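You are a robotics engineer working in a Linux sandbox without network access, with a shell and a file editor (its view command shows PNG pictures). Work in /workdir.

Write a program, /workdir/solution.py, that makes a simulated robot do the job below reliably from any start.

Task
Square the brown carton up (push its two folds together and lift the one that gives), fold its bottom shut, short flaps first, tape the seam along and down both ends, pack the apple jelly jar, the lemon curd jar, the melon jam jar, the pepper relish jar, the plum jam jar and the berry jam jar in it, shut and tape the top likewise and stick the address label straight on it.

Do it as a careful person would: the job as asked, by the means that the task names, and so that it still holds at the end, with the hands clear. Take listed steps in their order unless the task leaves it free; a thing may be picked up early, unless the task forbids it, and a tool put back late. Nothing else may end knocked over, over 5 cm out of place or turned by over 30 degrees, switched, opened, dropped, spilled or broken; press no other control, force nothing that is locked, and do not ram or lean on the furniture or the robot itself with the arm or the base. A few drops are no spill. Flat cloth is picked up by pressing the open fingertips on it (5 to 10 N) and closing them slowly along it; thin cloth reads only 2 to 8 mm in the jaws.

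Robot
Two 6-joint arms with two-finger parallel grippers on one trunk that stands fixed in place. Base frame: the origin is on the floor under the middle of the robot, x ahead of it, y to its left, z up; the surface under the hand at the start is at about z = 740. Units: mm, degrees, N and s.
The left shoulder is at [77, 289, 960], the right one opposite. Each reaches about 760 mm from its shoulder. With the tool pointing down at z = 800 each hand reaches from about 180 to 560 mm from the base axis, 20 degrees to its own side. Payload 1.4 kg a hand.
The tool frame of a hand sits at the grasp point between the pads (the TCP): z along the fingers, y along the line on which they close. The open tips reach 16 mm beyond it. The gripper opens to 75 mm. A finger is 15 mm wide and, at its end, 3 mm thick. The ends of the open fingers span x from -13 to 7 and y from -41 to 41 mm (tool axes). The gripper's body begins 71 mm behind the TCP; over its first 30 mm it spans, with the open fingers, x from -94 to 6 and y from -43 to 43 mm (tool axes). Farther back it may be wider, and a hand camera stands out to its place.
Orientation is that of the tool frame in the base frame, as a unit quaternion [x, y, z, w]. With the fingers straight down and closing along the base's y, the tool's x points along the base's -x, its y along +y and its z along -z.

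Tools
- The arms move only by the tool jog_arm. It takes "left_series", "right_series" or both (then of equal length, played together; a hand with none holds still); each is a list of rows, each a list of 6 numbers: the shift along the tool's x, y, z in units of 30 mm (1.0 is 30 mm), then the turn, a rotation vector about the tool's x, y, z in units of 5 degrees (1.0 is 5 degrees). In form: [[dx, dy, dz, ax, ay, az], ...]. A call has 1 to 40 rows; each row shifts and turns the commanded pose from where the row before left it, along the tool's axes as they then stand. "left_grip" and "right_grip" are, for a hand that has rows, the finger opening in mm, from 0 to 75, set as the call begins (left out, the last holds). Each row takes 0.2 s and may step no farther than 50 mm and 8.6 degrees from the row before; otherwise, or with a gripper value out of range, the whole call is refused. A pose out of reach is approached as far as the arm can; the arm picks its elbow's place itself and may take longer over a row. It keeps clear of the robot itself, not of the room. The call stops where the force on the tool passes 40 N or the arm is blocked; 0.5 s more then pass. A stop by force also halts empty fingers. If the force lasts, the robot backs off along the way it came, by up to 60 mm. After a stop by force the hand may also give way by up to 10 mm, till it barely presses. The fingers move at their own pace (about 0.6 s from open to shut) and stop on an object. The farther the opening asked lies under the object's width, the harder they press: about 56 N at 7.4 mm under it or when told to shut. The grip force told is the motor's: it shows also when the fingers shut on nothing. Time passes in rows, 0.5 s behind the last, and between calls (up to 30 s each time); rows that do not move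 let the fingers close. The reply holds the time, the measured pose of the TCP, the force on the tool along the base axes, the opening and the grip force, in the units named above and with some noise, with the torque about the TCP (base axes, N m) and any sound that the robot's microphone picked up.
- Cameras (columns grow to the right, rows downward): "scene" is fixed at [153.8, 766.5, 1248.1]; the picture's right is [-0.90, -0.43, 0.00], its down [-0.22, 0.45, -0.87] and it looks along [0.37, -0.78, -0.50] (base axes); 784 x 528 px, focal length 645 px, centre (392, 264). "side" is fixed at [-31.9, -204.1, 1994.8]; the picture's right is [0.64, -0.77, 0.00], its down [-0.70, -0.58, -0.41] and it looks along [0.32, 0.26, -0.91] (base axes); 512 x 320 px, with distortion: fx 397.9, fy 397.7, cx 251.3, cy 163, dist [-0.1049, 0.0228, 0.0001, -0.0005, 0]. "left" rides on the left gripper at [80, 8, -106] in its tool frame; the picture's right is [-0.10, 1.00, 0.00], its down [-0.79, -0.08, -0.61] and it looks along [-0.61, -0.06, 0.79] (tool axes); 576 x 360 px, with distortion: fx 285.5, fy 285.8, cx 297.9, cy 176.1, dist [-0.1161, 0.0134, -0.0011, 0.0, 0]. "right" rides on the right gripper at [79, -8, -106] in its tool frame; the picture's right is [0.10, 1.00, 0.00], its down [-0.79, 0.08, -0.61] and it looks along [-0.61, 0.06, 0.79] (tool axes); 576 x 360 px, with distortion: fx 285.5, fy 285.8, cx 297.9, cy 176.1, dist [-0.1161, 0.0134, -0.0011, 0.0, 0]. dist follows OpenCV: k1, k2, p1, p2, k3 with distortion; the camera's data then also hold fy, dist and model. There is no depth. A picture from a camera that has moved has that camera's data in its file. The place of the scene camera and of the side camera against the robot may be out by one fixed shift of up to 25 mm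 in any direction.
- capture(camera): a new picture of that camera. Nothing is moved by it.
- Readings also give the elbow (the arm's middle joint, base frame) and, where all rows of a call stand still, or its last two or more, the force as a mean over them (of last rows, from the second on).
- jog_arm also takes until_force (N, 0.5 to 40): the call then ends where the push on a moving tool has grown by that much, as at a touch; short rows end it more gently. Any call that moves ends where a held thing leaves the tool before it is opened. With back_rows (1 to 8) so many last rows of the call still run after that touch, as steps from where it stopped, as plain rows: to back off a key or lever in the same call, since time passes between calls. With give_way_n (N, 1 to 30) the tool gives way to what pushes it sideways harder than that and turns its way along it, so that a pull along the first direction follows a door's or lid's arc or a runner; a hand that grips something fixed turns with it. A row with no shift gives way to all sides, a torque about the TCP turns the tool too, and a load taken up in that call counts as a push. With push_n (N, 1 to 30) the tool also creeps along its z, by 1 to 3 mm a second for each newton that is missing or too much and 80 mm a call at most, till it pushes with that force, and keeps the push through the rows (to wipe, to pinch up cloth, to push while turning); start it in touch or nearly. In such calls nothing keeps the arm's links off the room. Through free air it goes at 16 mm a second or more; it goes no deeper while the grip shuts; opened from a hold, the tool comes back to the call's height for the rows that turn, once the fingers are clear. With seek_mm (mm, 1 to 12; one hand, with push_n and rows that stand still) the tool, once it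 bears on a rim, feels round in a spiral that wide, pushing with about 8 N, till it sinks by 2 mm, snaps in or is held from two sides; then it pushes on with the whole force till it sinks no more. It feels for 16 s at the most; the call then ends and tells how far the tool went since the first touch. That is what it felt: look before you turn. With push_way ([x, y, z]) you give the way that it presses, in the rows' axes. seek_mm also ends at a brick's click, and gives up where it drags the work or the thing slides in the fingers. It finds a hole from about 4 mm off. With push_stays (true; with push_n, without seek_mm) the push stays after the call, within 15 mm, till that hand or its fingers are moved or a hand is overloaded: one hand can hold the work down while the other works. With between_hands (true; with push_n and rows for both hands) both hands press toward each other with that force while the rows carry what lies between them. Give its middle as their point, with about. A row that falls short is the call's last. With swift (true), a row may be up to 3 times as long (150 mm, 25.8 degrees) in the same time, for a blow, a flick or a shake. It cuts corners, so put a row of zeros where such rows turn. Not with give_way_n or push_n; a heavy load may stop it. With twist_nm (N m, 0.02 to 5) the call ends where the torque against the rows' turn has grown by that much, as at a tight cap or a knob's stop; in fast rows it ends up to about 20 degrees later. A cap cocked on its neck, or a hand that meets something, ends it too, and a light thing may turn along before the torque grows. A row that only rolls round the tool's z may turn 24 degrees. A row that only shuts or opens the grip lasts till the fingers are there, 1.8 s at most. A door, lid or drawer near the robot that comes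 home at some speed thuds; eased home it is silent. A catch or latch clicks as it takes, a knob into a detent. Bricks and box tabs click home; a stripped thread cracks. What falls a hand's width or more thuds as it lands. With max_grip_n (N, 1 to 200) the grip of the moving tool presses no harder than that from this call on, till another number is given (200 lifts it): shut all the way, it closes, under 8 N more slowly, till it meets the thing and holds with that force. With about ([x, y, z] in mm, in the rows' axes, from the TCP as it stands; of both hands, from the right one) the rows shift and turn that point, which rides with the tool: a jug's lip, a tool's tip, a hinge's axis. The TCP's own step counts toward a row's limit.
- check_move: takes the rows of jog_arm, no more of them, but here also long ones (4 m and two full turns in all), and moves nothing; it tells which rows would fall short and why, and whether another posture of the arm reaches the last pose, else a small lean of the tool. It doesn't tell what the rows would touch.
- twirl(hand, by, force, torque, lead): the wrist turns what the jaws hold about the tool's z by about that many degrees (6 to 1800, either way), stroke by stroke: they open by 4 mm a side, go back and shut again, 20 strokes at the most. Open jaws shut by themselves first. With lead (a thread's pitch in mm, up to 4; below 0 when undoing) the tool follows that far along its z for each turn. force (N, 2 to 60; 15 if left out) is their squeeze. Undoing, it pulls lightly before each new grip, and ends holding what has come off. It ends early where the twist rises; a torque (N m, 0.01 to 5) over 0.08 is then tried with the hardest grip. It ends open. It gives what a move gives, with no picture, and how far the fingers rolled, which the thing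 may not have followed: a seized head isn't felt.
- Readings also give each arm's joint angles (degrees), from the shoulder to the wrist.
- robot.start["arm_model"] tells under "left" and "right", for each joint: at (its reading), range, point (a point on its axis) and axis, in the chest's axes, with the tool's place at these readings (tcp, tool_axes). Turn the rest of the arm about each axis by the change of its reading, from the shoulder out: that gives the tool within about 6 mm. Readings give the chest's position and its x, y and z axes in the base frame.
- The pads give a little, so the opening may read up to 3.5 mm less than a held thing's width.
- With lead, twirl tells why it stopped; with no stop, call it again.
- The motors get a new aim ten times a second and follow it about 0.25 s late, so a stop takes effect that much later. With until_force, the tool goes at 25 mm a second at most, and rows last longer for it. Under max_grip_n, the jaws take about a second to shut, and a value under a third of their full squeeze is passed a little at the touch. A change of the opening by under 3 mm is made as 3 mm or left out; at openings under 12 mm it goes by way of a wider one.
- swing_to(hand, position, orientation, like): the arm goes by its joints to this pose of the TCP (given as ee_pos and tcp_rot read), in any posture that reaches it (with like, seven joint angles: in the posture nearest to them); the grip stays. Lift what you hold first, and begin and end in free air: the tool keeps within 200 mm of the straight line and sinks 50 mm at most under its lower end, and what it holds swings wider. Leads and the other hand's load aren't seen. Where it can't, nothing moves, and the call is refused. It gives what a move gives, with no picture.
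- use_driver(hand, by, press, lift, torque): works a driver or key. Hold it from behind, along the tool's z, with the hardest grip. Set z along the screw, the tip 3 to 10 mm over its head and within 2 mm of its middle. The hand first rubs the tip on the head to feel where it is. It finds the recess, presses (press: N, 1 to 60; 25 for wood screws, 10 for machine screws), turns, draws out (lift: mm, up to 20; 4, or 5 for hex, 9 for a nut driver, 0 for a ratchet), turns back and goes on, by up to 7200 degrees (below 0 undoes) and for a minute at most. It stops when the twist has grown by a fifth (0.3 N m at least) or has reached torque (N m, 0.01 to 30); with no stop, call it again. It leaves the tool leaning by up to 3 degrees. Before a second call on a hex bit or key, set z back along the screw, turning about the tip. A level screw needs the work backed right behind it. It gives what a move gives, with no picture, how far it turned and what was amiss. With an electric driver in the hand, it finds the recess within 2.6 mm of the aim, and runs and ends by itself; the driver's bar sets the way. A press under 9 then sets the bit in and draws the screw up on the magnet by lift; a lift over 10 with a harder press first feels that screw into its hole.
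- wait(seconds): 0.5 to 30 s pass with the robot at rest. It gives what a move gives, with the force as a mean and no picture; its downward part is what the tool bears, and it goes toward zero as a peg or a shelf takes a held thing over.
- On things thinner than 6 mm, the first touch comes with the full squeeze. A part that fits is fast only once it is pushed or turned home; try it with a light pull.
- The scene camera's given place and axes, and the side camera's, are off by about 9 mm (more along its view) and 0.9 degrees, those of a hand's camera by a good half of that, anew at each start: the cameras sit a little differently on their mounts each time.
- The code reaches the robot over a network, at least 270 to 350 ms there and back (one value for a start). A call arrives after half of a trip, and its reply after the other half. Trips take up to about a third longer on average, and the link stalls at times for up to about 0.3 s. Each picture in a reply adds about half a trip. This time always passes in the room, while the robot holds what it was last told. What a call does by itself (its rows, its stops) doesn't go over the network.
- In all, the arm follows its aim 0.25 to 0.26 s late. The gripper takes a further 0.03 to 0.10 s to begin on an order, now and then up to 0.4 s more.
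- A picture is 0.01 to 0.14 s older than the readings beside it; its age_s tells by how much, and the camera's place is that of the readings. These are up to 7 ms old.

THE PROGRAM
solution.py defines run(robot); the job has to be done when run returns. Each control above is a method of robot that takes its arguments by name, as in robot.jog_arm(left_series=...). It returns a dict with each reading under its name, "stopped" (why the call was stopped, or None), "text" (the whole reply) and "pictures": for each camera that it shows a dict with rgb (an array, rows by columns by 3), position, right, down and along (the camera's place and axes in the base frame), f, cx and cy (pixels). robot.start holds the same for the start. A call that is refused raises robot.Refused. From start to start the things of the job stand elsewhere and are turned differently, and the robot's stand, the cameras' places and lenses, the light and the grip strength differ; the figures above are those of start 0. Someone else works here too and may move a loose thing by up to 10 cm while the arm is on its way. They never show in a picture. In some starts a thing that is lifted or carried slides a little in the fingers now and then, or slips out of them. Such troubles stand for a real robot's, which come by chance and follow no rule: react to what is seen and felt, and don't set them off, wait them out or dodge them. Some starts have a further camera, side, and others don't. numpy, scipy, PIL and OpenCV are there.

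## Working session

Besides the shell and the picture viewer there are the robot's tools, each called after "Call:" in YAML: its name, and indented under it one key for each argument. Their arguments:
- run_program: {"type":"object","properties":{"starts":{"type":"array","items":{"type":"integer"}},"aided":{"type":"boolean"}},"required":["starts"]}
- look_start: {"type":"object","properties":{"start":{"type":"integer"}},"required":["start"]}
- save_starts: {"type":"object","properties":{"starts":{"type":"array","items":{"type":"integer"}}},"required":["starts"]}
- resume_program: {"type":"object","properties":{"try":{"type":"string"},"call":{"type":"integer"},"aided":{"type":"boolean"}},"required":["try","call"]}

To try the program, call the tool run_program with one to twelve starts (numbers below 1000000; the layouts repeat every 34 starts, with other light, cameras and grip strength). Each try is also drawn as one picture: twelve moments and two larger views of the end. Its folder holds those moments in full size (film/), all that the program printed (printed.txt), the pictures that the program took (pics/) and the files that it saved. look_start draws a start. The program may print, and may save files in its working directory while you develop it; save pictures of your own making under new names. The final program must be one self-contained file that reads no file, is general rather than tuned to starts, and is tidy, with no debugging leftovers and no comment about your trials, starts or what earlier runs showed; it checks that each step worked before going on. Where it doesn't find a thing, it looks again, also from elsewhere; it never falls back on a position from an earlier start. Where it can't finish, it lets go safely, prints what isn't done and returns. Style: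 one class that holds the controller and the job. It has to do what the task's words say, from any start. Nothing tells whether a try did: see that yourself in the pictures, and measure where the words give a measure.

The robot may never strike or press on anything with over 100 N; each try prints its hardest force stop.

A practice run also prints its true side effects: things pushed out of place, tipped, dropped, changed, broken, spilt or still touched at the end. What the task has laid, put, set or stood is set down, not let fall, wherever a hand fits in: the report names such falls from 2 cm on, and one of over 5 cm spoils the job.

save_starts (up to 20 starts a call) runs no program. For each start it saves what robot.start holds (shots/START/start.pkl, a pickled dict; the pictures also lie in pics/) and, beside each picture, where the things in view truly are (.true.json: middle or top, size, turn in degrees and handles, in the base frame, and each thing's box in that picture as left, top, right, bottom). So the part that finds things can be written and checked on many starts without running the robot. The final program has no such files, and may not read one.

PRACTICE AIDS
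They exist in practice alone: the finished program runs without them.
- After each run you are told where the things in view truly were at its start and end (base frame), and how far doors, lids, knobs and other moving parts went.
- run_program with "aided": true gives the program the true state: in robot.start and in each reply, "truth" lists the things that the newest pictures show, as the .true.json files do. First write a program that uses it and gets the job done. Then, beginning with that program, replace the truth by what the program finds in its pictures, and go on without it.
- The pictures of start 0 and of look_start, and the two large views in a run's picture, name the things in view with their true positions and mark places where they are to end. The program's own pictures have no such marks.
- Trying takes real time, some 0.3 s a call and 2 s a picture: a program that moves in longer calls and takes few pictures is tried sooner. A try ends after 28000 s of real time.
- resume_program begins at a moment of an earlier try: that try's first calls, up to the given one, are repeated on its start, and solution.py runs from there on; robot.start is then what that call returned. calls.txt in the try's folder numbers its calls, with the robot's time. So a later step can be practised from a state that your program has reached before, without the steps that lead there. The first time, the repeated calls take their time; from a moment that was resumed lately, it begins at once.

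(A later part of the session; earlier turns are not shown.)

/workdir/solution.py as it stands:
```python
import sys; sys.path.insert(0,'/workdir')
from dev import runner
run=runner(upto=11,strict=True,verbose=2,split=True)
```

```bash
cd /workdir; cat dev.py; cat tools/go.sh tools/lg.sh; cat exp/pop.py | head -40; cat src/80_job.py
```

```text
"""Development harness: logs, compares with the truth (aided runs), saves states and views."""
import sys,glob,pickle,os,time,traceback; sys.path.insert(0,'/workdir')
from packer import *
import packer
np.set_printoptions(precision=1,suppress=True,linewidth=220)
LOG=None
def log(*a):
    global LOG
    if LOG is None: LOG=open('log.txt','w')
    print(*[round(float(x),2) if isinstance(x,(float,np.floating)) else x for x in a],file=LOG,flush=True)
def parts(th,fl):
    e,n,a=np.eye(3); s=cos(th)*e+sin(th)*n; si=sin(th)*e-cos(th)*n
    W={'front':(105*e,n,89,51.5),'back':(105*e+150*s,-n,89,51.5),'left':(75*s,si,85,47.5),'right':(210*e+75*s,-si,85,47.5)}
    o={}
    for k,(c,inn,far,h) in W.items():
        o['brown carton'+('' if k=='front' else f' {k} wall')]=c
        for end,sg in(('bottom',1),('top',-1)):
            nm=f'brown carton {k} {end} flap'; f=fl.get(nm,0); o[nm]=c+sg*a*(h+(far-h)*cos(f))+inn*(far-h)*sin(f)
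    return o
def tube(F):
    """centre, frame (e,n,a), corner from fresh truth"""
    th=[t['now'] if 'back' not in k else 180-t['now'] for k,t in F.items() if k.endswith(' wall')]
    if not th: return None
    th=np.mean(th); P=parts(th,{k:t['now'] for k,t in F.items() if 'flap' in k}); ks=[k for k in P if k in F]
    if len(ks)<3: return None
    A=np.array([P[k] for k in ks]); B=np.array([F[k]['centre'] for k in ks],float)
    R=Rotation.align_vectors(B-B.mean(0),A-A.mean(0))[0].as_matrix(); o=B.mean(0)-R@A.mean(0)
    return o+R@vec(105+75*cos(th),75*sin(th),0),R,th
def true_places(T):
    P={k:vec(*T[k+' jar']['centre'][:2],0) for k in JAR_HUES if k+' jar' in T}
    if 'red tape gun' in T: P['gun']=vec(*T['red tape gun']['centre'][:2],T['red tape gun']['yaw'])
    if 'address label' in T: P['label']=vec(*T['address label']['centre'][:2],wrap(T['address label']['yaw']+90))
    if 'brown carton' in T:
        c=T['brown carton']; P['flat']=np.r_[np.array(c['centre'][:2])+rz(c['yaw'])[:2,0]*75,wrap(c['yaw']+90)]
    return P
class Counter:
    def __init__(s,robot): s.r=robot; s.n=0; s.T={}; s.F={}; s.moved=True; s.clock=0
    def __getattr__(s,k):
        f=getattr(s.r,k)
        if k in('start','Refused'): return f
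        def g(*a,**kw):
            s.n+=1; r=f(*a,**kw); s.clock=r.get('clock',s.clock)
            if k!='capture': s.moved=True
            else:
                if s.moved: s.F={}
                s.moved=False
                for t in r.get('truth') or []: s.T[t['name']]=s.F[t['name']]=t
            ex=[l for l in r['text'].split('\n') if l and not l.startswith(('clock','left_','right_','chest','left joints','right joints','stops so far','stopped in'))] if k!='capture' else []
            if ex or r.get('stopped'): log('   !!',s.n,(r.get('stopped') or '')[:120],ex)
            return r
        return g
class Stop(Exception): pass
class Dev(Packer):
    verbose=False; upto=None; strict=False; gauge=NONE; index=0
    def __init__(s,robot,state=None,**options):
        robot=Counter(robot)
        if robot.start['clock']>5:
            def off(f):
                d=pickle.load(open(f,'rb')); r=d['reading']
                return abs(d.get('clock',r['clock'])-robot.start['clock'])+sum(np.abs(np.subtract(r[h+'_ee_pos'],robot.start[h+'_ee_pos'])).sum() for h in HANDS)
            n=os.getcwd().split('_start')[1]
            f=min([f for f in glob.glob(f'/workdir/runs/*_start{n}/*.state') if int(f.split('/')[3][:3])>82],key=off); log('resumed',f,off(f)); state=f[14:-6]
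        if state:
            s.__dict__.update(pickle.load(open('/workdir/runs/'+state+'.state','rb'))); robot.n=s.calls; robot.T=s.T; s.robot=robot
        else: super().__init__(robot)
        s.options=options; s.seen=[]
    def note(s,*w):
        log('  ',s.robot.n,*w)
        if w[0]=='TROUBLE':
            log('     at',[f'{f.name}:{f.lineno}' for f in traceback.extract_tb(w[2].__traceback__) if f.filename.endswith('packer.py')][1:])
            s.tell('trouble')
            if s.options.get('strict'): raise Stop()
    def ours(s,p):
        "a true place in the program's frame"
        return rz(s.gauge[2])@(vec(*p[:2],0)-(450,0,0))+(450+s.gauge[0],s.gauge[1],0)+Z*p[2]
    def true_carton(s):
        t=tube(s.robot.F)
        if not t: return None
        c,R,th=t; return s.ours(c),rz(s.gauge[2])@R,th,{''.join(w[0] for w in k[13:].split())[:2]:round(t['now']) for k,t in sorted(s.robot.F.items()) if 'flap' in k}
    def tell(s,tag,capture=True):
        if capture: s.robot.capture(camera='scene')
        t=s.true_carton()
        if t:
            c,R,th,fl=t; tilt=np.degrees(np.arccos(min(1,np.abs(R[2]).max())))
            log('   T',tag,c,f'yaw {atan(R[0,0],-R[1,0]):.1f} tilt {tilt:.0f} corner {th:.0f}',*[f'{k}={v}' for k,v in fl.items()])
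    def survey(s):
        super().survey(); P=true_places(s.robot.T); ks=[k for k in P if k in s.places]
        def res(g): s.gauge=g; return np.concatenate([(s.ours(P[k])-s.places[k])[:2] for k in ks])
        if ks:
            s.gauge=least_squares(res,NONE,loss='soft_l1').x
            log('gauge',s.gauge,*[f'{k[:3]}{s.off(k,P[k])}' for k in ks])
        log({k:v for k,v in s.places.items() if k not in JAR_HUES})
    def off(s,k,p):
        d=s.places[k]-s.ours(p); return np.r_[d[:2],0 if k in JAR_HUES else wrap(d[2]-s.gauge[2])]
    def look(s,*c):
        v=super().look(*c); s.seen=(s.seen+v)[-6:]; return v
    def locate(s,name,views,reach):
        before=s.places[name]; ok=super().locate(name,views,reach); P=true_places(s.robot.F)
        log('  ',s.robot.n,'locate',name,reach,ok,s.places[name],'moved',s.places[name]-before,'err',s.off(name,P[name]) if name in P else None)
        return ok
    def find(s,name,views,*a,**k):
        ok=super().find(name,views,*a,**k); return ok
    def track(s,hand,*others):
        s.seen=[]; guess=(s.carton,*others)
        try: super().track(hand,*others)
        finally:
            c=s.carton; log('   E',s.robot.n,'track',c.centre,f'yaw {heading(c):.1f} corner {c.corner:.0f}',c.upper); s.tell('track',False)
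            pickle.dump(dict(views=[v._replace(tones={}) for v in s.seen],guess=guess,result=c,truth=s.true_carton()),open(f'track{s.robot.n:03d}.pkl','wb'))
        s.save(f'{s.index}_{s.robot.n}')
    def feel(s,ways,tries=2):
        d=super().feel(ways,tries); log('  ',s.robot.n,'feel',{h:round(float(x),1) for h,x in d.items()}); return d
    def take(s,hand,name,*a,**k):
        try: super().take(hand,name,*a,**k)
        finally: log('  ',s.robot.n,'take',hand,name,s.opening(hand),'miss',s.miss(hand))
    def play(s,aims,*a,**k):
        super().play(aims,*a,**k)
        if s.options.get('verbose') and s.robot.n>=s.options.get('since',0):
            where=[f'{f.name}:{f.lineno}' for f in traceback.extract_stack()[::-1] if f.filename.endswith('packer.py') and f.name not in('move','go','play','feel','settle','travel','rest','grip')][:1]
            log('      ',s.robot.n,*where,*[f'{h[0]} {s.point(h,s.way[h].at)} miss {s.miss(h)} op {s.opening(h)}' for h in aims])
            if s.options['verbose']>1 and any(s.way[h].force.any() or s.holding for h in aims): s.tell('')
    def go(s,hand,*ways,**k):
        if s.options.get('split') and len(ways)>1 and (s.holding or any(w.force.any() for w in ways)):
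            for w in ways[:-1]: super().go(hand,w,**{**k,'exact':False})
            ways=ways[-1:]
        super().go(hand,*ways,**k)
    def mark(s,name):
        s.reading=s.robot.wait(seconds=0.5); s.save(name); log('MARK',name,'call',s.calls,'t',s.reading['clock'])
    def save(s,name):
        s.calls=s.robot.n; s.T=s.robot.T; s.reading={k:v for k,v in s.reading.items() if k not in('pictures','truth')}; s.clock=s.robot.clock
        pickle.dump({k:v for k,v in s.__dict__.items() if k not in('robot','seen','options')},open(name+'.state','wb'))
    def seek(s,*a):
        super().seek(*a); s.save(f'{s.index}_{s.robot.n}')
    def steps(s):
        def wrapped(k,text,step):
            def f():
                if k>=s.options.get('upto',99): raise Stop()
                log('==',k,text); t=time.process_time(); step(); s.tell('end'); s.index=k+1; log('   cpu',time.process_time()-t); s.mark(str(k+1))
            return text,f
        return [wrapped(k,*st) for k,st in enumerate(super().steps())][s.index:]
def runner(state=None,cls=None,**options):
    def run(robot):
        try: (cls or Dev)(robot,state,**options).work()
        except Stop: pass
        except Exception: log(traceback.format_exc()); print('CRASH')
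    return run
#!/bin/bash
# go.sh 'runner arguments'
cd /workdir; ./build.sh; python -c "import packer" || exit 1
printf "import sys; sys.path.insert(0,'/workdir')\nfrom dev import runner\nrun=runner($1)\n" > solution.py
#!/bin/bash
# lg.sh [run] [n]: compact log of the latest run
d=${1:-$(ls -d /workdir/runs/*_start* | tail -1)}; [ -d "$d" ] || d=$(ls -d /workdir/runs/$d* | tail -1)
sed 's/np.float64//g; s/  */ /g; s/\[ /[/g; s/fold_//; s/ tilt 0//' $d/log.txt | grep -v "park:\|inspect:\| jar [0-9]\|^ cpu\|^ [0-9]* \(gun\|flat\|label\) [0-9]" | cut -c1-${3:-170} | tail -${2:-70}
import sys; sys.path.insert(0,'/workdir')
from dev import *
class E(Dev):
    def square_up(self):
        flat = self.places["flat"]; H=self.options['H']; T=self.options['T']
        O={h:max(H[h]/sin(T[h])-6,0) for h in HANDS}; log(O)
        def af(h,inward,height,force=NONE):
            w=at_fold(h,flat,inward,height+H[h],T[h],force)
            return place(w.p+w.R@TIP,w.R,w.force,(4,-SIDE[h]*(O[h]/2+3),16))
        for h in HANDS:
            self.travel(h, af(h, -12, 50), grip=O[h])
        self.move({h: [af(h, -10, 12)] for h in HANDS}, step=12)
        self.settle(*HANDS); log([self.opening(h) for h in HANDS])
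        sunk = self.feel({h: af(h, -8, 0, force=-3 * Z) for h in HANDS})
        pt=lambda h:self.point(h,self.way[h].at)
        table={h:pt(h)[2] for h in HANDS}; log(table)
        above=lambda:{h:round(float(pt(h)[2]-table[h]),1) for h in HANDS}
        met={'left':12,'right':-8}
        for F in (0,3,6,6):
            self.move({h:[af(h,met[h],-sunk[h],force=-F*SIDE[h]*Y-(2 if h=='left' else 4)*Z)] for h in HANDS},step=3,rest=2)
            log('  on',above(),self.miss('left'),self.miss('right'),np.linalg.norm(pt('left')-pt('right')),[atan(self.pose(h)[1][2,1],1) for h in HANDS])
        met={h:met[h]-SIDE[h]*(rz(flat[2])@Y)@self.miss(h) for h in HANDS}; log(met)
        self.look('left','right')
        shut=np.linalg.norm(pt('left')-pt('right'))
        self.move({'left':[af('left',met['left'],-sunk['left'],-8*Y)],'right':[af('right',met['right']+1,-sunk['right']+28,8*Y)]},step=5,rest=2)
        T['right']=42; al=9.5
        for F in (10,12,14,16,18,20,22,24,26):
            self.move({'left':[af('left',met['left'],-sunk['left'],-min(F,13+(F-13)*.5)*Y-max(F-10,0)*.6*Z)],'right':[af('right',met['right']+5,-sunk['right']+60,F*vec(0,cos(al),-sin(al))+.75*Z)]},step=5,rest=2)
            d=np.linalg.norm(pt('left')-pt('right')); log(F,d,self.miss('left'),self.miss('right'),[atan(self.pose(h)[1][2,1],1) for h in HANDS],[np.linalg.norm(turn_of(forward(h,self.aim[h])[1].T@forward(h,self.joints(h))[1])) for h in HANDS]); self.tell('')
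            if d<shut-6: break
        raise Stop()

    # ------------------------------------------------------------ the job

    def steps(self):
        def shutting(end):
            return [(f"fold the {end}'s right flap", lambda: self.fold_short_flap(RIGHT)),
                    (f"fold the {end}'s left flap", lambda: self.fold_short_flap(LEFT)),
                    (f"fold the {end}'s back flap", self.fold_back_flap),
                    (f"fold the {end}'s front flap", self.fold_front_flap),
                    (f"tack the {end}", self.tack),
                    (f"tape the {end}", self.tape)]
        return [("find the things", self.survey),
                ("move the jars aside", self.clear_table),
                ("square the carton up", self.square_up),
                ("stand the carton up", self.stand_up),
                ("lay the tape gun ready", self.ready_gun),
                *shutting("bottom"),
                ("tip the carton over", self.tip_over),
                ("set the carton upright", self.set_upright),
                ("pack the jars", self.pack),
                *shutting("top"),
                ("put the tape gun back", self.return_gun),
                ("make room for the label", self.make_room_for_label),
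                ("stick the label on", self.stick_label),
                ("draw the hands back", lambda: self.park(*HANDS))]

    def withdraw(self):
        """Put down or let go of what is held, and take both hands away."""
        if self.holding in ("gun", *JAR_HUES):
            hand, way, width = self.taken
            self.rest(hand)
            if abs(self.opening(hand) - width) < 4:
                self.travel(hand, raised(way, 20), exact=True)
                self.set_down(hand, way, ABOUT_JAR)
            else:
                self.places[self.holding] = vec(*self.point(hand, self.load[hand][1])[:2], self.places[self.holding][2])
        for hand in HANDS:
            self.release(hand, min(self.opening(hand) + 30, 75))
            self.go(hand, over(self.way[hand], 0.7))
        self.park(*HANDS)

    def work(self):
        """Do the steps in turn, each with a few tries; tell what is left if one cannot be done."""
        steps, troubles = self.steps(), []
        while steps and len(troubles) < 3:
            try:
                if troubles:
                    self.withdraw()
                steps[0][1]()
                steps, troubles = steps[1:], []
            except (self.Failed, self.robot.Refused) as trouble:
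                self.note("TROUBLE", steps[0][0], trouble)
                troubles.append(trouble)
        if steps:
            print(f"Stopped: {troubles[-1]}. Not done: " + "; ".join(text for text, _ in steps) + ".")
            with suppress(self.Failed, self.robot.Refused):
                self.withdraw()


def run(robot):
    Packer(robot).work()
```

```bash
cd /workdir; cat runs/039_start0/solution.py; cat runs/039_start0/log.txt | cut -c1-220 | head -60; echo ------; cat runs/041_start0/solution.py; cat runs/041_start0/log.txt | cut -c1-220| head -60
```

```text
import sys; sys.path.insert(0,'/workdir')
from exp1 import *
def force(d,h):
    "force at the tool point from the servo lag"
    q=d.joints(h); tau=(d.aim[h]-q-FRICTION*d.sense[h])/GIVE; at=d.way[h].at
    J=np.array([torques(h,q,f,at) for f in np.eye(3)]).T; W=GIVE/FRICTION
    return np.linalg.lstsq(J*W[:,None],tau*W,rcond=None)[0]
@safe
def run(robot):
    d=Dev(robot,'036_start0/standing'); o,F,th=tube(d.T); e,n,a=F.T; at=vec(-3,0,8)
    d.go(R,place([400,-60,1030],lean(35,30)),place([370,-200,1020],lean(30,35)))
    P=o+e*35+a*(126-22); O=turn(n*-15)@frame(-a,n)
    if O[:,0]@e>0: O=O@rz(180)
    d.swing({L:place(P+Z*55+[0,90,0],O,at=at)},grip={L:40}); d.go(L,place(P+Z*50,O,at=at),exact=True); d.go(L,place(P,O,at=at),step=10); log(d.grip(L,0)); d.see('pinch'); d.mark('pinch')
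    o,F,th=tube(d.T); e,n,a=F.T
    B=o+210*e+a*47.5
    def tip(th,phi,r=62,off=0,F=0):
        s=cos(th)*e+sin(th)*n; inn=-(sin(th)*e-cos(th)*n)
        u=a*cos(phi)+inn*sin(phi); w=inn*cos(phi)-a*sin(phi)
        return place(B+s*np.interp(phi,[30,80],[50,75])+u*r-w*(9+off),lean(np.interp(th,[45,90],[45,65]),np.interp(phi,[0,120],[45,25])),w*F,at=(-3,0,13))
    log(margin(R,[tip(t,0) for t in (46,60,90)]+[tip(90,p) for p in (45,90,120)]))
    d.swing({R:tip(th,0,off=30)},grip={R:0}); d.settle(R)
    for t,p,f in ((th,0,1),(60,3,2),(75,7,3),(86,12,4),(90,20,4),(90,30,4),(90,50,4),(90,70,4),(90,90,4)):
        d.go(R,tip(t,p,F=f),step=6); d.see((t,p)); log('      F',force(d,R))
    d.mark('flap1')
    d.go(R,*[tip(90,p) for p in (80,60,40,20)],step=6); d.see('back')
    d.go(R,*[tip(90,p,F=4) for p in (40,60,80,100,120,130)],step=8); d.see('130'); log('      F',force(d,R))
    d.go(R,*[tip(90,p) for p in (110,90,80,60,40,20)],step=6); d.see('back')
    log(*tube(d.T))
resumed 036_start0/standing drift [array([0.1, 0.1, 0.1]), array([ 0. , -0.1, -0.2])]
2.6
T pinch root=[344.0, 88.0, 866.0] yaw=-89.0 tilt=89 bbf=1 fbf=-0 ftf=1 lbf=0 ltf=-0 lw=46 rbf=-0
MARK pinch call 113 t 222.4
24
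T (np.float64(45.8), 0) root=[344.0, 88.0, 866.0] yaw=-89.0 tilt=90 bbf=1 bw=130 fbf=-0 lbf=0 lw=50 rbf=0 rw=50
      F [-0.2 -0.3  0.8]
T (60, 3) root=[346.0, 88.0, 867.0] yaw=-88.0 tilt=90 bbf=-1 bw=124 fbf=-1 lbf=0 lw=56 rbf=5 rw=56
      F [0.2 0.7 0.9]
T (75, 7) root=[347.0, 89.0, 867.0] yaw=-88.0 tilt=90 bbf=-2 bw=113 fbf=-1 lbf=0 lw=67 rbf=10 rw=67
      F [0.4 2.1 0.3]
T (86, 12) root=[349.0, 92.0, 867.0] yaw=-87.0 tilt=90 bbf=-2 bw=106 fbf=-2 lbf=0 lw=74 rbf=15 rw=74
      F [ 0.6  3.4 -0.2]
T (90, 20) root=[349.0, 92.0, 867.0] yaw=-87.0 tilt=90 bbf=-3 bw=105 fbf=-2 lbf=0 lw=75 rbf=22 rw=75
      F [ 0.9  3.9 -1.9]
T (90, 30) root=[349.0, 92.0, 867.0] yaw=-87.0 tilt=90 bbf=-5 bw=104 fbf=-2 lbf=0 lw=76 rbf=28 rw=76
      F [ 0.9  4.  -2.7]
T (90, 50) root=[350.0, 92.0, 867.0] yaw=-87.0 tilt=90 bbf=-8 bw=101 fbf=-2 lbf=0 lw=79 rbf=44 rw=79
      F [ 1.7  3.1 -4. ]
T (90, 70) root=[356.0, 93.0, 867.0] yaw=-87.0 tilt=90 bbf=-9 bw=99 fbf=-3 lbf=0 lw=81 rbf=56 rw=81
      F [ 3.4  3.3 -7.2]
T (90, 90) root=[360.0, 92.0, 867.0] yaw=-87.0 tilt=90 bbf=-3 bw=93 fbf=-4 lbf=0 lw=87 rbf=78 rw=87
      F [ 3.2  0.4 -6.6]
MARK flap1 call 135 t 250.7
T back root=[352.0, 91.0, 867.0] yaw=-87.0 tilt=90 bbf=-2 bw=95 fbf=-2 lbf=0 lw=85 rbf=49 rw=85
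T 130 root=[358.0, 91.0, 867.0] yaw=-87.0 tilt=90 bbf=-2 bw=93 fbf=-3 lbf=0 lw=87 rbf=85 rw=87
      F [  5.4  -0.5 -14. ]
T back root=[351.0, 91.0, 866.0] yaw=-87.0 tilt=90 bbf=-2 bw=94 fbf=-2 lbf=0 lw=86 rbf=63 rw=86
[349.  196.2 866.2] [[ 0.  1. -0.]
 [-1.  0. -0.]
 [-0.  0.  1.]] 86.40000000000002
------
import sys; sys.path.insert(0,'/workdir')
from exp1 import *
@safe
def run(robot):
    d=Dev(robot,'039_start0/pinch'); at=vec(-3,0,8)
    d.go(R,place([330,-260,1020],lean(20,35)))
    d.go(L,d.shifted(L,[0,0,8]),d.shifted(L,[-15,-65,8]),d.shifted(L,[-15,-65,0]),step=8); d.see('moved'); d.mark('pinch')
    o,F,th=tube(d.T); e,n,a=F.T
    B=o+210*e+a*47.5
    def tip(th,phi,r=62,off=0,F=0,G=0):
        s=cos(th)*e+sin(th)*n; inn=-(sin(th)*e-cos(th)*n)
        u=a*cos(phi)+inn*sin(phi); w=inn*cos(phi)-a*sin(phi)
        return place(B+s*80+u*r-w*(9+off),aimed(np.interp(th,[45,90],[45,70]),np.interp(phi,[0,90],[45,25]),-inn),w*F+inn*G,at=CORE)
    log(margin(R,[tip(t,0) for t in (46,60,90)]+[tip(90,p) for p in (45,90,120)]))
    d.swing({R:tip(th,0,off=30)},grip={R:0}); d.settle(R)
    for t,p,f,g in ((th,0,1,0),(60,3,2,0),(75,7,3,0),(86,10,3,0),(90,20,4,0),(90,30,4,0),(90,50,4,0.5),(90,70,4,1),(90,85,4,2),(90,100,4,2),(90,115,4,1),(90,130,4,0)):
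        d.go(R,tip(t,p,F=f,G=g),step=6); d.see((t,p)); log('      F',force(d,R))
    d.go(R,*[tip(90,p) for p in (110,90,70,50,30)],step=6); d.see('back'); d.mark('flap1')
resumed 039_start0/pinch drift [array([0.2, 0. , 0. ]), array([ 0. ,  0.1, -0.1])]
T moved root=[329.0, 25.0, 867.0] yaw=-89.0 tilt=90 bbf=1 fbf=-0 ftf=1 lbf=0 ltf=-0 lw=48 rbf=-0
MARK pinch call 117 t 229.9
31
T (np.float64(47.8), 0) root=[329.0, 24.0, 867.0] yaw=-89.0 tilt=90 bbf=1 bw=132 fbf=-0 lbf=0 lw=48 rbf=1 rw=48
      F [ 0.7  0.4 -0.2]
T (60, 3) root=[330.0, 23.0, 866.0] yaw=-88.0 tilt=90 bbf=0 bw=119 fbf=-1 lbf=0 lw=61 rbf=4 rw=61
      F [-0.1  0.4  1.3]
T (75, 7) root=[331.0, 23.0, 866.0] yaw=-88.0 tilt=90 bbf=0 bw=104 fbf=-1 lbf=0 lw=76 rbf=8 rw=76
      F [ 0.5  2.1 -0.2]
T (86, 10) root=[331.0, 23.0, 866.0] yaw=-88.0 tilt=90 bbf=0 bw=95 fbf=-1 lbf=0 lw=85 rbf=11 rw=85
      F [ 0.1  2.6 -0.7]
T (90, 20) root=[331.0, 24.0, 866.0] yaw=-88.0 tilt=90 bbf=0 bw=86 fbf=-1 lbf=0 lw=94 rbf=17 rw=94
      F [-0.   2.7 -1.6]
T (90, 30) root=[331.0, 24.0, 866.0] yaw=-88.0 tilt=90 bbf=0 bw=86 fbf=-1 lbf=0 lw=94 rbf=26 rw=94
      F [ 0.1  2.  -1.7]
T (90, 50) root=[331.0, 24.0, 866.0] yaw=-88.0 tilt=90 bbf=0 bw=86 fbf=-1 lbf=0 lw=94 rbf=44 rw=94
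      F [ 0.5  1.8 -3. ]
T (90, 70) root=[332.0, 24.0, 866.0] yaw=-88.0 tilt=90 bbf=0 bw=87 fbf=-1 lbf=0 lw=93 rbf=61 rw=93
      F [ 0.2  1.  -3.7]
T (90, 85) root=[332.0, 26.0, 866.0] yaw=-87.0 tilt=90 bbf=0 bw=88 fbf=-0 lbf=0 lw=92 rbf=62 rw=92
      F [  2.4   3.4 -10.3]
T (90, 100) root=[333.0, 30.0, 866.0] yaw=-86.0 tilt=90 bbf=0 bw=92 fbf=-1 lbf=0 lw=88 rbf=98 rw=88
      F [-1.2 -0.9 -1.4]
T (90, 115) root=[332.0, 28.0, 866.0] yaw=-87.0 tilt=90 bbf=0 bw=93 fbf=-1 lbf=0 rbf=110 rtf=1 rw=87
      F [-0.8 -1.9 -2.4]
T (90, 130) root=[330.0, 25.0, 866.0] yaw=-89.0 tilt=90 bbf=0 bw=93 fbf=-1 lbf=0 rbf=126 rtf=1 rw=87
      F [-1.4 -3.6 -0.9]
T back root=[330.0, 25.0, 866.0] yaw=-89.0 tilt=90 bbf=0 bw=93 fbf=-1 lbf=0 lw=87 rbf=100 rw=87
MARK flap1 call 147 t 271.2
```

```bash
cd /workdir; tools/lg.sh 097 60; ls runs/097_start0 runs/097_start0/film runs/097_start0/pics | head -70
```

```text
 262 short_flap:1713 r [386.4 -113.6 962. ] miss [2. -10.6 -8. ] op 0.0
 T [397.9 -9.4 866.1] yaw 1.2 corner 103 bb=-1 fb=-1 lb=0 rb=14 rt=0
 264 short_flap:1713 r [390.7 -111.6 956.2] miss [2.9 -22.3 -4.3] op 0.0
 T [398.3 -8.8 866.1] yaw 1.3 corner 103 bb=-1 fb=-1 lb=0 rb=15 rt=0
 266 short_flap:1713 r [399. -107.7 947.6] miss [6.1 -30.6 3.3] op 0.0
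 T [402.1 -7. 866. ] yaw 1.4 corner 102 bb=-1 fb=-2 lb=0 rb=20 rt=0
 268 short_flap:1715 r [403.8 -105.8 941. ] miss [10.9 -33.8 9.2] op 0.0
 T [402.9 -5.9 866. ] yaw 1.7 corner 101 bb=-1 fb=-2 lb=0 rb=24 rt=0
 270 short_flap:1715 r [410.8 -107.2 929.7] miss [18. -37.6 17.9] op 0.0
 T [403.8 -5.2 866. ] yaw 1.7 corner 101 bb=-1 fb=-3 lb=0 rb=26 rt=0
 272 short_flap:1715 r [412.8 -103.4 935.4] miss [19.9 -31.4 3.6] op 0.0
 T [403.8 -5. 866. ] yaw 1.7 corner 100 bb=-1 fb=-3 lb=0 rb=27 rt=0
 274 short_flap:1715 r [413.5 -105.7 928.8] miss [20.7 -36.1 17. ] op 0.0
 T [403.7 -3.9 866. ] yaw 2.0 corner 100 bb=-1 fb=-3 lb=0 rb=27 rt=0
 276 short_flap:1715 r [408.5 -106.7 927.9] miss [15.6 -34.6 -3.9] op 0.0
 T [403.4 -3.5 866. ] yaw 2.1 corner 100 bb=-1 fb=-3 lb=0 rb=27 rt=0
 278 short_flap:1715 r [407.4 -107.5 925.4] miss [14.6 -37.9 13.7] op 0.0
 T [403.5 -3.6 866. ] yaw 2.1 corner 100 bb=-1 fb=-3 lb=0 rb=28 rt=0
 280 short_flap:1715 r [414.4 -100.6 936.3] miss [21.5 -28.6 4.5] op 0.0
 T [403.6 -3.2 866. ] yaw 2.1 corner 100 bb=-1 fb=-3 lb=0 rb=28 rt=0
 282 short_flap:1715 r [419.5 -102.5 925.5] miss [26.7 -32.9 13.8] op 0.0
 T [402.9 -0.3 866. ] yaw 2.7 corner 100 bb=-1 fb=-3 lb=0 rb=28 rt=0
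 284 short_flap:1715 r [400.2 -107.3 922.3] miss [7.3 -35.3 -9.5] op 0.0
 T [402.8 -0.2 866. ] yaw 2.7 corner 100 bb=-1 fb=-3 lb=0 rb=28 rt=0
 286 short_flap:1715 r [401.2 -108. 920.7] miss [8.4 -38.4 8.9] op 0.0
 T [402.8 -0.2 866. ] yaw 2.7 corner 100 bb=-1 fb=-3 lb=0 rb=28 rt=0
 288 short_flap:1718 r [404.9 -108.8 914.7] miss [12.1 -37.4 16.3] op 0.0
 T [404.1 0.2 866. ] yaw 2.9 corner 99 bb=-1 fb=-3 lb=0 rb=30 rt=0
 290 short_flap:1718 r [408.7 -107.5 913.5] miss [15.8 -31.4 27.8] op 0.0
 T [406.2 0.5 866. ] yaw 3.7 corner 98 bb=-1 fb=-2 lb=0 rb=30 rt=0
 292 short_flap:1720 r [404.3 -109.4 914.7] miss [11.5 -39.8 2.9] op 0.0
 T [402.6 1. 866.5] yaw 3.4 corner 98 bb=-1 fb=-2 lb=0 rb=30 rt=0
 294 short_flap:1720 r [400.1 -106.3 923.2] miss [7.3 -35.1 -5.4] op 0.0
 T [402. 0.8 866.6] yaw 3.4 corner 98 bb=-1 fb=-2 lb=0 rb=30 rt=0
 296 short_flap:1720 r [395.7 -103.3 933.1] miss [2.9 -26.2 -11.3] op 0.0
 T [401.4 0.9 866.6] yaw 3.2 corner 98 bb=-1 fb=-1 lb=0 rb=26 rt=0
 298 short_flap:1720 r [390.8 -101. 957.7] miss [3.5 -10. -4.4] op 0.0
 T [402.1 -3.2 866.4] yaw 3.1 corner 95 bb=-1 fb=-1 lb=0 rb=21 rt=0
 300 short_flap:1720 r [382.2 -114.5 970.6] miss [-0.9 -4.4 -3.3] op 0.0
 T [401.8 -24.4 866.1] yaw 3.0 corner 80 bb=-1 fb=-1 lb=0 rb=20 rt=0
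 302 short_flap:1720 r [381.2 -150.1 984.7] miss [-2.1 -1.1 -2.8] op 0.0
 T [399.8 -33.8 866.1] yaw 2.9 corner 73 bb=-2 fb=-1 ft=0 lb=0 rb=16
 304 release:1449 l [319.3 21.2 973.5] miss [1. 1.2 -0.5] op 31.7
 305 short_flap:1722 l [317.7 46.1 1018.8] miss [-0.4 -1.2 2.8] op 31.7
 T end [400. -34.2 866.1] yaw 2.7 corner 73 bb=-2 fb=-1 lb=0 rb=16 rt=0
MARK 6 call 307 t 768.1
== 6 fold the bottom's left flap
 311 carton 36 0.35
 311 carton 120 0.23
 315 carton 36 0.38
 E 315 track [403.9 -17.2 866.5] yaw 3.0 corner 89 [10.8 66. -1.2 5.4]
 T track [400.2 -33.7 866.1] yaw 2.8 corner 73 bb=-2 fb=-1 lb=0 lt=0 rb=16
 317 nip:1690 r [332.1 -115. 1008.9] miss [0.2 -1.2 -2.8] op 32.0
 318 nip:1690 r [330.4 -116. 1010.2] miss [-1.5 -2.2 -1.5] op 32.0
 319 nip:1690 r [332.6 -113. 1014.2] miss [0.7 0.8 2.5] op 32.0
 320 nip:1691 r [336.4 -83. 987.6] miss [5.8 6.3 13.6] op 32.0
 320 take right carton's flap 32.0 miss [5.8 6.3 13.6]
 320 TROUBLE fold the bottom's left flap the right hand's fingers did not get about the carton's flap
 at ['<lambda>:1999', 'short_flap:1699', 'nip:1692', 'take:1441', 'require:924']
 T trouble [402.1 -31.3 866.2] yaw 2.8 corner 70 bb=-10 fb=-1 lb=0 rb=32 rt=0
runs/097_start0:
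5_245.state
6.state
6_315.state
calls.txt
film
film.png
log.txt
pics
printed.txt
solution.py
track245.pkl
track315.pkl

runs/097_start0/film:
00_667s.png
01_704s.png
02_712s.png
03_719s.png
04_726s.png
05_734s.png
06_739s.png
07_746s.png
08_753s.png
09_759s.png
10_774s.png
11_797s.png

runs/097_start0/pics:
290_right.json
290_right.png
291_scene.json
291_scene.png
299_scene.json
299_scene.png
301_scene.json
301_scene.png
303_scene.json
303_scene.png
305_scene.json
305_scene.png
307_scene.json
307_scene.png
309_scene.json
309_scene.png
311_scene.json
311_scene.png
313_scene.json
313_scene.png
315_scene.json
315_scene.png
317_scene.json
317_scene.png
319_scene.json
319_scene.png
321_scene.json
321_scene.png
323_scene.json
323_scene.png
325_scene.json
325_scene.png
327_scene.json
327_scene.png
329_scene.json
329_scene.png
331_scene.json
331_scene.png
333_scene.json
333_scene.png
335_scene.json
```

```bash
cd /workdir; tools/lg.sh 097 100 | head -42; tools/lg.sh 096 140 | grep -A30 "== 5"
```

```text
resumed /workdir/runs/095_start0/5.state 0.6
== 5 fold the bottom's right flap
 245 carton 36 0.73
 E 245 track [373.6 -80.7 866.5] yaw 0.3 corner 45 [1.2 0.2 -1.4 3.1]
 T track [373.2 -79.3 866. ] yaw 0.3 corner 45 bb=1 fb=0 lb=0 rb=0
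 247 nip:1690 l [320.9 42.8 1011.7] miss [2.7 -1.7 -0. ] op 32.3
 248 nip:1690 l [318.2 44.6 1007.6] miss [0.1 0. -4.2] op 32.3
 249 nip:1690 l [317.6 44.3 1011.6] miss [-0.5 -0.3 -0.1] op 32.3
 250 nip:1691 l [317.3 19.6 976.2] miss [-0.9 -0.5 2.2] op 32.3
 251 take:1442 l [317.1 18.7 975.9] miss [-1.2 -1.3 1.9] op 2.6
 251 take left carton's flap 2.6 miss [-1.2 -1.3 1.9]
 252 short_flap:1711 r [334.9 -206.2 977.4] miss [-1.1 -0.8 -0.6] op 0.0
 T [375.6 -79.5 866.1] yaw -0.1 corner 46 bb=1 fb=0 lb=0 lt=0 rb=0
 254 short_flap:1713 r [358.5 -181.3 976.1] miss [1.3 3. -1.9] op 0.0
 T [375.4 -79.8 866.1] yaw -0.1 corner 46 bb=1 fb=0 lb=0 rb=0 rt=0
 256 short_flap:1713 r [377.7 -152.5 975.1] miss [-2. 0.8 -3.5] op 0.0
 T [394.8 -54.1 866.1] yaw 1.0 corner 68 bb=0 fb=-1 lb=0 rb=8 rt=0
 258 short_flap:1713 r [381.3 -137.4 972.6] miss [-2.1 -3.4 -5.5] op 0.0
 T [399.3 -38.4 866.1] yaw 1.1 corner 81 bb=-1 fb=-1 lb=0 rb=11 rt=0
 260 short_flap:1713 r [382.2 -119.1 969.9] miss [-1.4 -1.5 -5.9] op 0.0
 T [399.4 -16.8 866.1] yaw 1.0 corner 97 bb=-1 fb=-1 lb=0 rb=14 rt=0
 262 short_flap:1713 r [386.4 -113.6 962. ] miss [2. -10.6 -8. ] op 0.0
 T [397.9 -9.4 866.1] yaw 1.2 corner 103 bb=-1 fb=-1 lb=0 rb=14 rt=0
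 264 short_flap:1713 r [390.7 -111.6 956.2] miss [2.9 -22.3 -4.3] op 0.0
 T [398.3 -8.8 866.1] yaw 1.3 corner 103 bb=-1 fb=-1 lb=0 rb=15 rt=0
 266 short_flap:1713 r [399. -107.7 947.6] miss [6.1 -30.6 3.3] op 0.0
 T [402.1 -7. 866. ] yaw 1.4 corner 102 bb=-1 fb=-2 lb=0 rb=20 rt=0
 268 short_flap:1715 r [403.8 -105.8 941. ] miss [10.9 -33.8 9.2] op 0.0
 T [402.9 -5.9 866. ] yaw 1.7 corner 101 bb=-1 fb=-2 lb=0 rb=24 rt=0
 270 short_flap:1715 r [410.8 -107.2 929.7] miss [18. -37.6 17.9] op 0.0
 T [403.8 -5.2 866. ] yaw 1.7 corner 101 bb=-1 fb=-3 lb=0 rb=26 rt=0
 272 short_flap:1715 r [412.8 -103.4 935.4] miss [19.9 -31.4 3.6] op 0.0
 T [403.8 -5. 866. ] yaw 1.7 corner 100 bb=-1 fb=-3 lb=0 rb=27 rt=0
 274 short_flap:1715 r [413.5 -105.7 928.8] miss [20.7 -36.1 17. ] op 0.0
 T [403.7 -3.9 866. ] yaw 2.0 corner 100 bb=-1 fb=-3 lb=0 rb=27 rt=0
 276 short_flap:1715 r [408.5 -106.7 927.9] miss [15.6 -34.6 -3.9] op 0.0
 T [403.4 -3.5 866. ] yaw 2.1 corner 100 bb=-1 fb=-3 lb=0 rb=27 rt=0
 278 short_flap:1715 r [407.4 -107.5 925.4] miss [14.6 -37.9 13.7] op 0.0
 T [403.5 -3.6 866. ] yaw 2.1 corner 100 bb=-1 fb=-3 lb=0 rb=28 rt=0
 280 short_flap:1715 r [414.4 -100.6 936.3] miss [21.5 -28.6 4.5] op 0.0
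 T [403.6 -3.2 866. ] yaw 2.1 corner 100 bb=-1 fb=-3 lb=0 rb=28 rt=0
 282 short_flap:1715 r [419.5 -102.5 925.5] miss [26.7 -32.9 13.8] op 0.0
== 5 fold the bottom's right flap
 245 carton 36 0.74
 E 245 track [373.5 -80.8 866.5] yaw 0.3 corner 45 [1.1 0.2 -1.4 3.1]
 T track [373.2 -79.3 866. ] yaw 0.3 corner 45 bb=1 fb=0 lb=0 rb=0
 247 nip:1690 l [321.1 31.3 1011.9] miss [2.9 -1.8 -1.9] op 36.0
 248 nip:1690 l [317.7 32.4 1013.9] miss [-0.5 -0.7 0.1] op 36.0
 249 nip:1691 l [317.9 18.6 970.8] miss [-0.3 -0.6 -0.2] op 36.0
 250 take:1442 l [317.9 18.2 970.4] miss [-0.3 -0.9 -0.6] op 2.6
 250 take left carton's flap 2.6 miss [-0.3 -0.9 -0.6]
 251 short_flap:1710 r [348.4 -218.5 974. ] miss [-0.1 -0.2 -2. ] op 0.0
 T [376. -78.8 866.3] yaw -0.3 corner 46 bb=1 fb=0 lb=0 rb=0
 253 short_flap:1710 r [346.8 -216.6 974.4] miss [-1.7 1.6 -1.6] op 0.0
 T [376. -78.7 866.3] yaw -0.3 corner 46 bb=1 fb=0 lb=0 rb=0
 255 short_flap:1710 r [347.5 -216.9 974.8] miss [-1. 1.3 -1.2] op 0.0
 T [376. -78.7 866.3] yaw -0.3 corner 46 bb=1 fb=0 lb=0 rb=0
 257 short_flap:1713 r [372.4 -194.4 976.4] miss [2.6 2.7 0.4] op 0.0
 T [376. -78.8 866.3] yaw -0.3 corner 46 bb=1 fb=0 lb=0 rb=0
 259 short_flap:1713 r [397.5 -153.2 976.2] miss [-0.2 3. -0.4] op 0.0
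 T [396.3 -45.5 866. ] yaw 0.6 corner 75 bb=1 fb=-1 lb=0 rb=6
 261 short_flap:1713 r [399.4 -137.7 973.6] miss [-1.5 0.1 -3. ] op 0.0
 T [398.4 -31.9 866.1] yaw 0.6 corner 85 bb=1 fb=-1 lb=0 rb=8
 263 short_flap:1713 r [397.7 -118.1 971.9] miss [-3.4 3.3 -3.4] op 0.0
 T [397.7 -14.2 866.1] yaw 0.6 corner 99 bb=1 fb=-1 lb=0 rb=10
 265 short_flap:1713 r [401.5 -107.7 967.6] miss [0.5 -1.8 -2.4] op 0.0
 T [395.3 -4.8 866.1] yaw 0.7 corner 106 bb=1 fb=-1 lb=0 rb=11
 267 short_flap:1713 r [402.2 -103.4 966.5] miss [1.3 -11. 5.7] op 0.0
 T [397.7 -4.2 866. ] yaw 0.9 corner 106 bb=1 fb=-2 lb=0 rb=15
 269 short_flap:1713 r [410.6 -95.9 958.8] miss [9.8 -16.9 15.1] op 0.0
 T [403. -2.2 866.1] yaw 1.9 corner 104 bb=1 fb=-3 lb=0 rb=21
 271 short_flap:1713 r [415.9 -93.9 950.8] miss [15.1 -20.7 22.4] op 0.0
 T [404.6 -1.1 866. ] yaw 2.2 corner 102 bb=1 fb=-4 lb=0 rb=25
```

View /workdir/runs/097_start0/film/02_712s.png

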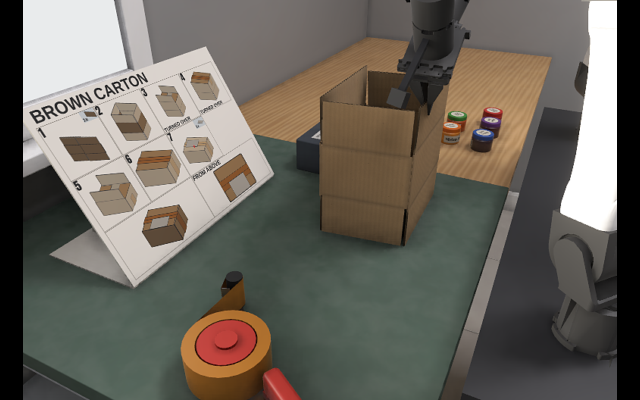

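```bash
cd /workdir; for r in 042 045; do cat runs/${r}_start0/solution.py; cut -c1-200 runs/${r}_start0/log.txt | head -40; echo -----; done
```

```text
import sys; sys.path.insert(0,'/workdir')
from exp1 import *
@safe
def run(robot):
    d=Dev(robot,'041_start0/flap1'); at=vec(-3,0,8)
    d.go(R,d.shifted(R,[-10,-90,50]))
    d.grip(L,40); d.go(L,d.shifted(L,[0,15,50]),place([340,260,1030],lean(0,20))); d.see('free'); c,e,n,a=boxof(d)
    def tip(h,p,**k):
        out=-e*SIDE[h]
        return flapway(c,out,a,105,47.5,p,aimed(-SIDE[h]*70,np.interp(p,[0,90],[45,20]),out),**k)
    P=c-77*n+e*75+a*(126-22); O=turn(n*20)@frame(-a,n)
    if O[:,0]@e<0: O=O@rz(180)
    log(margin(R,[place(P+Z*50,O,at=at),place(P,O,at=at)]))
    d.swing({R:place(P+Z*50+e*15,O,at=at)},grip={R:40}); d.settle(R); d.go(R,place(P,O,at=at),step=10); log(d.grip(R,0)); d.see('pinch'); d.mark('pinchR')
    c,e,n,a=boxof(d)
    d.swing({L:tip(L,0,off=35)},grip={L:0}); d.settle(L)
    for p in (0,15,30,50,70,90,105,118):
        d.go(L,tip(L,p,F=min(3,p/8)),step=6); d.see(p); log('      F',force(d,L))
    d.go(L,*[tip(L,p) for p in (110,90,70,50,30)],step=6); d.see('back'); d.mark('shorts')
    def long(h,out,p,**k):
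        return flapway(c,out,a,77,51.5,p,aimed(-SIDE[h]*75,35,-e*SIDE[h]),side=-e*SIDE[h]*55,r=60,**k)
    log(margin(L,[long(L,n,p,off=15) for p in (0,45,90)]))
    w=long(L,n,0,off=20); d.go(L,d.shifted(L,[0,10,50]),Way(w.p+Z*45,w.R),w,exact=True)
    for p in (0,15,30,50,70,85,92):
        d.go(L,long(L,n,p,F=min(5,p/6),off=-3),step=6); d.see(p); log('      F',force(d,L))
    d.mark('back')
    d.grip(R,40); d.go(R,d.shifted(R,[0,-15,45])); d.see('R free')
    w=long(R,-n,0,off=20); d.go(R,Way(w.p+Z*45,w.R),w,exact=True,grip=0)
    for p in (0,15,30,50,70,85,92):
        d.go(R,long(R,-n,p,F=min(5,p/6),off=-3),step=6); d.see(p); log('      F',force(d,R))
    d.mark('longs')
    d.move({L:[long(L,n,p) for p in (80,60,40)],R:[long(R,-n,p) for p in (80,60,40)]},step=5); d.move({h:[d.shifted(h,[-20,SIDE[h]*100,50])] for h in HANDS}); d.see('released'); d.mark('released')
resumed 041_start0/flap1 drift [array([0.1, 0.1, 0. ]), array([-0.1, -0.1, -0.1])]
T free root=[330.0, 25.0, 866.0] yaw=-89.0 tilt=90 bbf=0 bw=93 fbf=-1 lbf=0 lw=87 rbf=100 rw=87
12
2.6
T pinch root=[330.0, 25.0, 866.0] yaw=-89.0 tilt=90 bbf=0 bw=93 fbf=-1 lbf=0 rbf=100 rtf=1 rw=87
MARK pinchR call 157 t 293.3
T 0 root=[330.0, 25.0, 866.0] yaw=-89.0 tilt=90 bbf=0 bw=93 fbf=-1 lbf=1 lw=87 rbf=99 rw=87
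      F [-0.1 -0.3  0.1]
T 15 root=[330.0, 25.0, 866.0] yaw=-89.0 tilt=90 bbf=0 bw=93 fbf=-1 lbf=13 lw=87 rbf=99 rw=87
      F [-0.6 -2.3 -0.1]
T 30 root=[330.0, 25.0, 866.0] yaw=-89.0 tilt=90 bbf=0 bw=93 fbf=-1 lbf=27 lw=87 rbf=99 rw=87
      F [-0.5 -2.8 -0.9]
T 50 root=[330.0, 25.0, 866.0] yaw=-89.0 tilt=90 bbf=0 bw=93 fbf=-1 lbf=43 lw=87 rbf=99 rw=87
      F [-0.4 -2.3 -2.2]
T 70 root=[330.0, 25.0, 866.0] yaw=-89.0 tilt=90 bbf=0 bw=93 fbf=-1 lbf=62 lw=87 rbf=99 rw=87
      F [-0.3 -1.  -2.7]
T 90 root=[330.0, 25.0, 866.0] yaw=-89.0 tilt=90 bbf=0 bw=93 fbf=-1 lbf=80 lw=87 rbf=99 rw=87
      F [-0.1 -0.2 -2.7]
T 105 root=[330.0, 25.0, 866.0] yaw=-89.0 tilt=90 bbf=0 bw=93 fbf=-1 lbf=100 lw=87 rbf=69 rw=87
      F [-0.5  0.8 -2. ]
T 118 root=[330.0, 25.0, 866.0] yaw=-89.0 tilt=90 bbf=0 bw=93 fbf=-1 lbf=113 ltf=-0 lw=87 rbf=69
      F [-0.5  1.1 -2.1]
T back root=[331.0, 25.0, 866.0] yaw=-89.0 tilt=90 bbf=0 bw=93 fbf=-1 lbf=90 lw=87 rbf=69 rw=87
MARK shorts call 179 t 326.9
19
T 0 root=[330.0, 25.0, 866.0] yaw=-89.0 tilt=90 bbf=1 bw=93 fbf=-0 lbf=61 lw=87 rbf=69 rw=87
      F [-1.8  0.3  0.8]
T 15 root=[322.0, 25.0, 866.0] yaw=-89.0 tilt=88 bbf=4 bw=91 fbf=3 lbf=61 lw=89 rbf=69 rw=89
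      F [-3.7 -1.1 -1.6]
T 30 root=[312.0, 25.0, 865.0] yaw=-89.0 tilt=88 bbf=6 bw=91 fbf=5 lbf=61 lw=89 rbf=69 rw=90
      F [-5.6 -2.  -4. ]
T 50 root=[307.0, 24.0, 864.0] yaw=-88.0 tilt=89 bbf=6 bw=91 fbf=4 lbf=61 lw=89 rbf=69 rw=89
      F [-5.7 -2.6 -6.6]
T 70 root=[307.0, 24.0, 864.0] yaw=-88.0 tilt=89 bbf=6 bw=91 fbf=4 lbf=61 lw=89 rbf=69 rw=89
      F [ -3.1  -4.4 -11.3]
T 85 root=[308.0, 24.0, 864.0] yaw=-88.0 tilt=89 bbf=6 bw=91 fbf=4 lbf=61 lw=89 rbf=69 rw=89
      F [ -1.1  -5.2 -13.5]
T 92 root=[310.0, 24.0, 865.0] yaw=-88.0 tilt=89 bbf=6 bw=91 fbf=3 lbf=61 lw=89 rbf=69 rw=89
      F [ -1.   -5.1 -13.7]
MARK back call 197 t 351.0
-----
import sys; sys.path.insert(0,'/workdir')
from exp1 import *
@safe
def run(robot):
    d=Dev(robot,'042_start0/shorts'); c,e,n,a=boxof(d)
    def tip(p,**k): return flapway(c,-e,a,106.5,47.5,p,aimed(-72,64,-e),r=30,side=n*15,**k)
    log(margin(L,[tip(p) for p in (60,95)]))
    d.go(L,tip(40,off=10),tip(60),tip(80,F=3),tip(90,F=5),step=6); d.see('L holds')
    d.grip(R,40); d.go(R,d.shifted(R,[0,-15,50])); d.see('R free'); c,e,n,a=boxof(d)
    O=turn(-e*-20)@frame(-a,-e); log(O)
    def both(h,y,F=0): return place(c+a*(49.5+h)-n*25+e*y,O,-a*F)
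    log(margin(R,[both(80,7),both(0,0)]))
    d.swing({R:both(95,20)},grip={R:75}); d.go(R,both(45,7),exact=True); d.see('above',('scene','right'))
    d.go(R,both(24,6,1),both(13,3,2.5),both(3,1,4),step=5); d.see('both',('scene','right'))
    d.go(L,d.shifted(L,[0,10,15]),d.shifted(L,[0,90,60]),step=8); d.see('L free'); d.mark('both'); c,e,n,a=boxof(d)
    def long(h,out,p,y=55,**k):
        return flapway(c,out,a,77,51.5,p,aimed(-SIDE[h]*80,45,-e*SIDE[h]),side=-e*SIDE[h]*y,r=60,**k)
    log(margin(L,[long(L,n,p,off=15) for p in (0,45,90)]))
    w=long(L,n,0,off=20); d.go(L,Way(w.p+[0,90,10],w.R),w,exact=True)
    for p in (0,15,30,50,65):
        d.go(L,long(L,n,p,F=min(4,p/6),off=-3),step=6); d.see(p); log('      F',force(d,L))
    d.go(R,both(20,0),both(95,30)); d.see('R up')
    d.go(L,long(L,n,80,F=4,off=-3),long(L,n,92,F=7,off=-3),step=6); d.see('back'); d.mark('back'); c,e,n,a=boxof(d)
    w=long(R,-n,0,off=20); d.go(R,Way(w.p+Z*50,w.R),w,exact=True,grip=0)
    for p in (0,15,30,50,70,85,92):
        d.go(R,long(R,-n,p,F=min(5,p/6),off=-3),step=6); d.see(p); log('      F',force(d,R))
    d.mark('longs')
    d.move({L:[long(L,n,p) for p in (80,60,40)],R:[long(R,-n,p) for p in (80,60,40)]},step=5); d.move({h:[d.shifted(h,[-20,SIDE[h]*100,50])] for h in HANDS}); d.see('released'); d.mark('released')
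resumed 042_start0/shorts drift [array([0.2, 0.3, 0.1]), array([-0.1, -0.2, -0.1])]
37
T L holds root=[331.0, 25.0, 866.0] yaw=-89.0 tilt=90 bbf=0 bw=93 fbf=-1 lbf=103 ltf=-0 lw=87 rbf=69
T R free root=[331.0, 25.0, 866.0] yaw=-89.0 tilt=90 bbf=0 bw=93 fbf=-1 lbf=104 ltf=-0 lw=87 rbf=69
[[-0.9 -0.   0.3]
 [-0.   1.   0. ]
 [-0.3  0.  -0.9]]
8
T above root=[331.0, 25.0, 866.0] yaw=-89.0 tilt=90 bbf=0 bw=93 fbf=-1 lbf=104 ltf=-0 lw=87 rbf=69
T both root=[331.0, 25.0, 866.0] yaw=-89.0 tilt=90 bbf=-0 bw=93 fbf=-1 lbf=104 lw=87 rbf=93 rw=87
T L free root=[331.0, 25.0, 866.0] yaw=-89.0 tilt=90 bbf=-0 bw=93 fbf=-1 lbf=94 lw=87 rbf=94 rw=87
MARK both call 196 t 356.8
23
   !! 199  ['left hand out of reach, approached as far as the arm can: row 1 (row 1: the arm would meet the other arm; short by 8.0 mm and 2.0 degrees)']
T ABORT root=[331.0, 25.0, 866.0] yaw=-89.0 tilt=90 bbf=-0 bw=93 fbf=-1 lbf=94 lw=87 rbf=94 rw=87
-----
```

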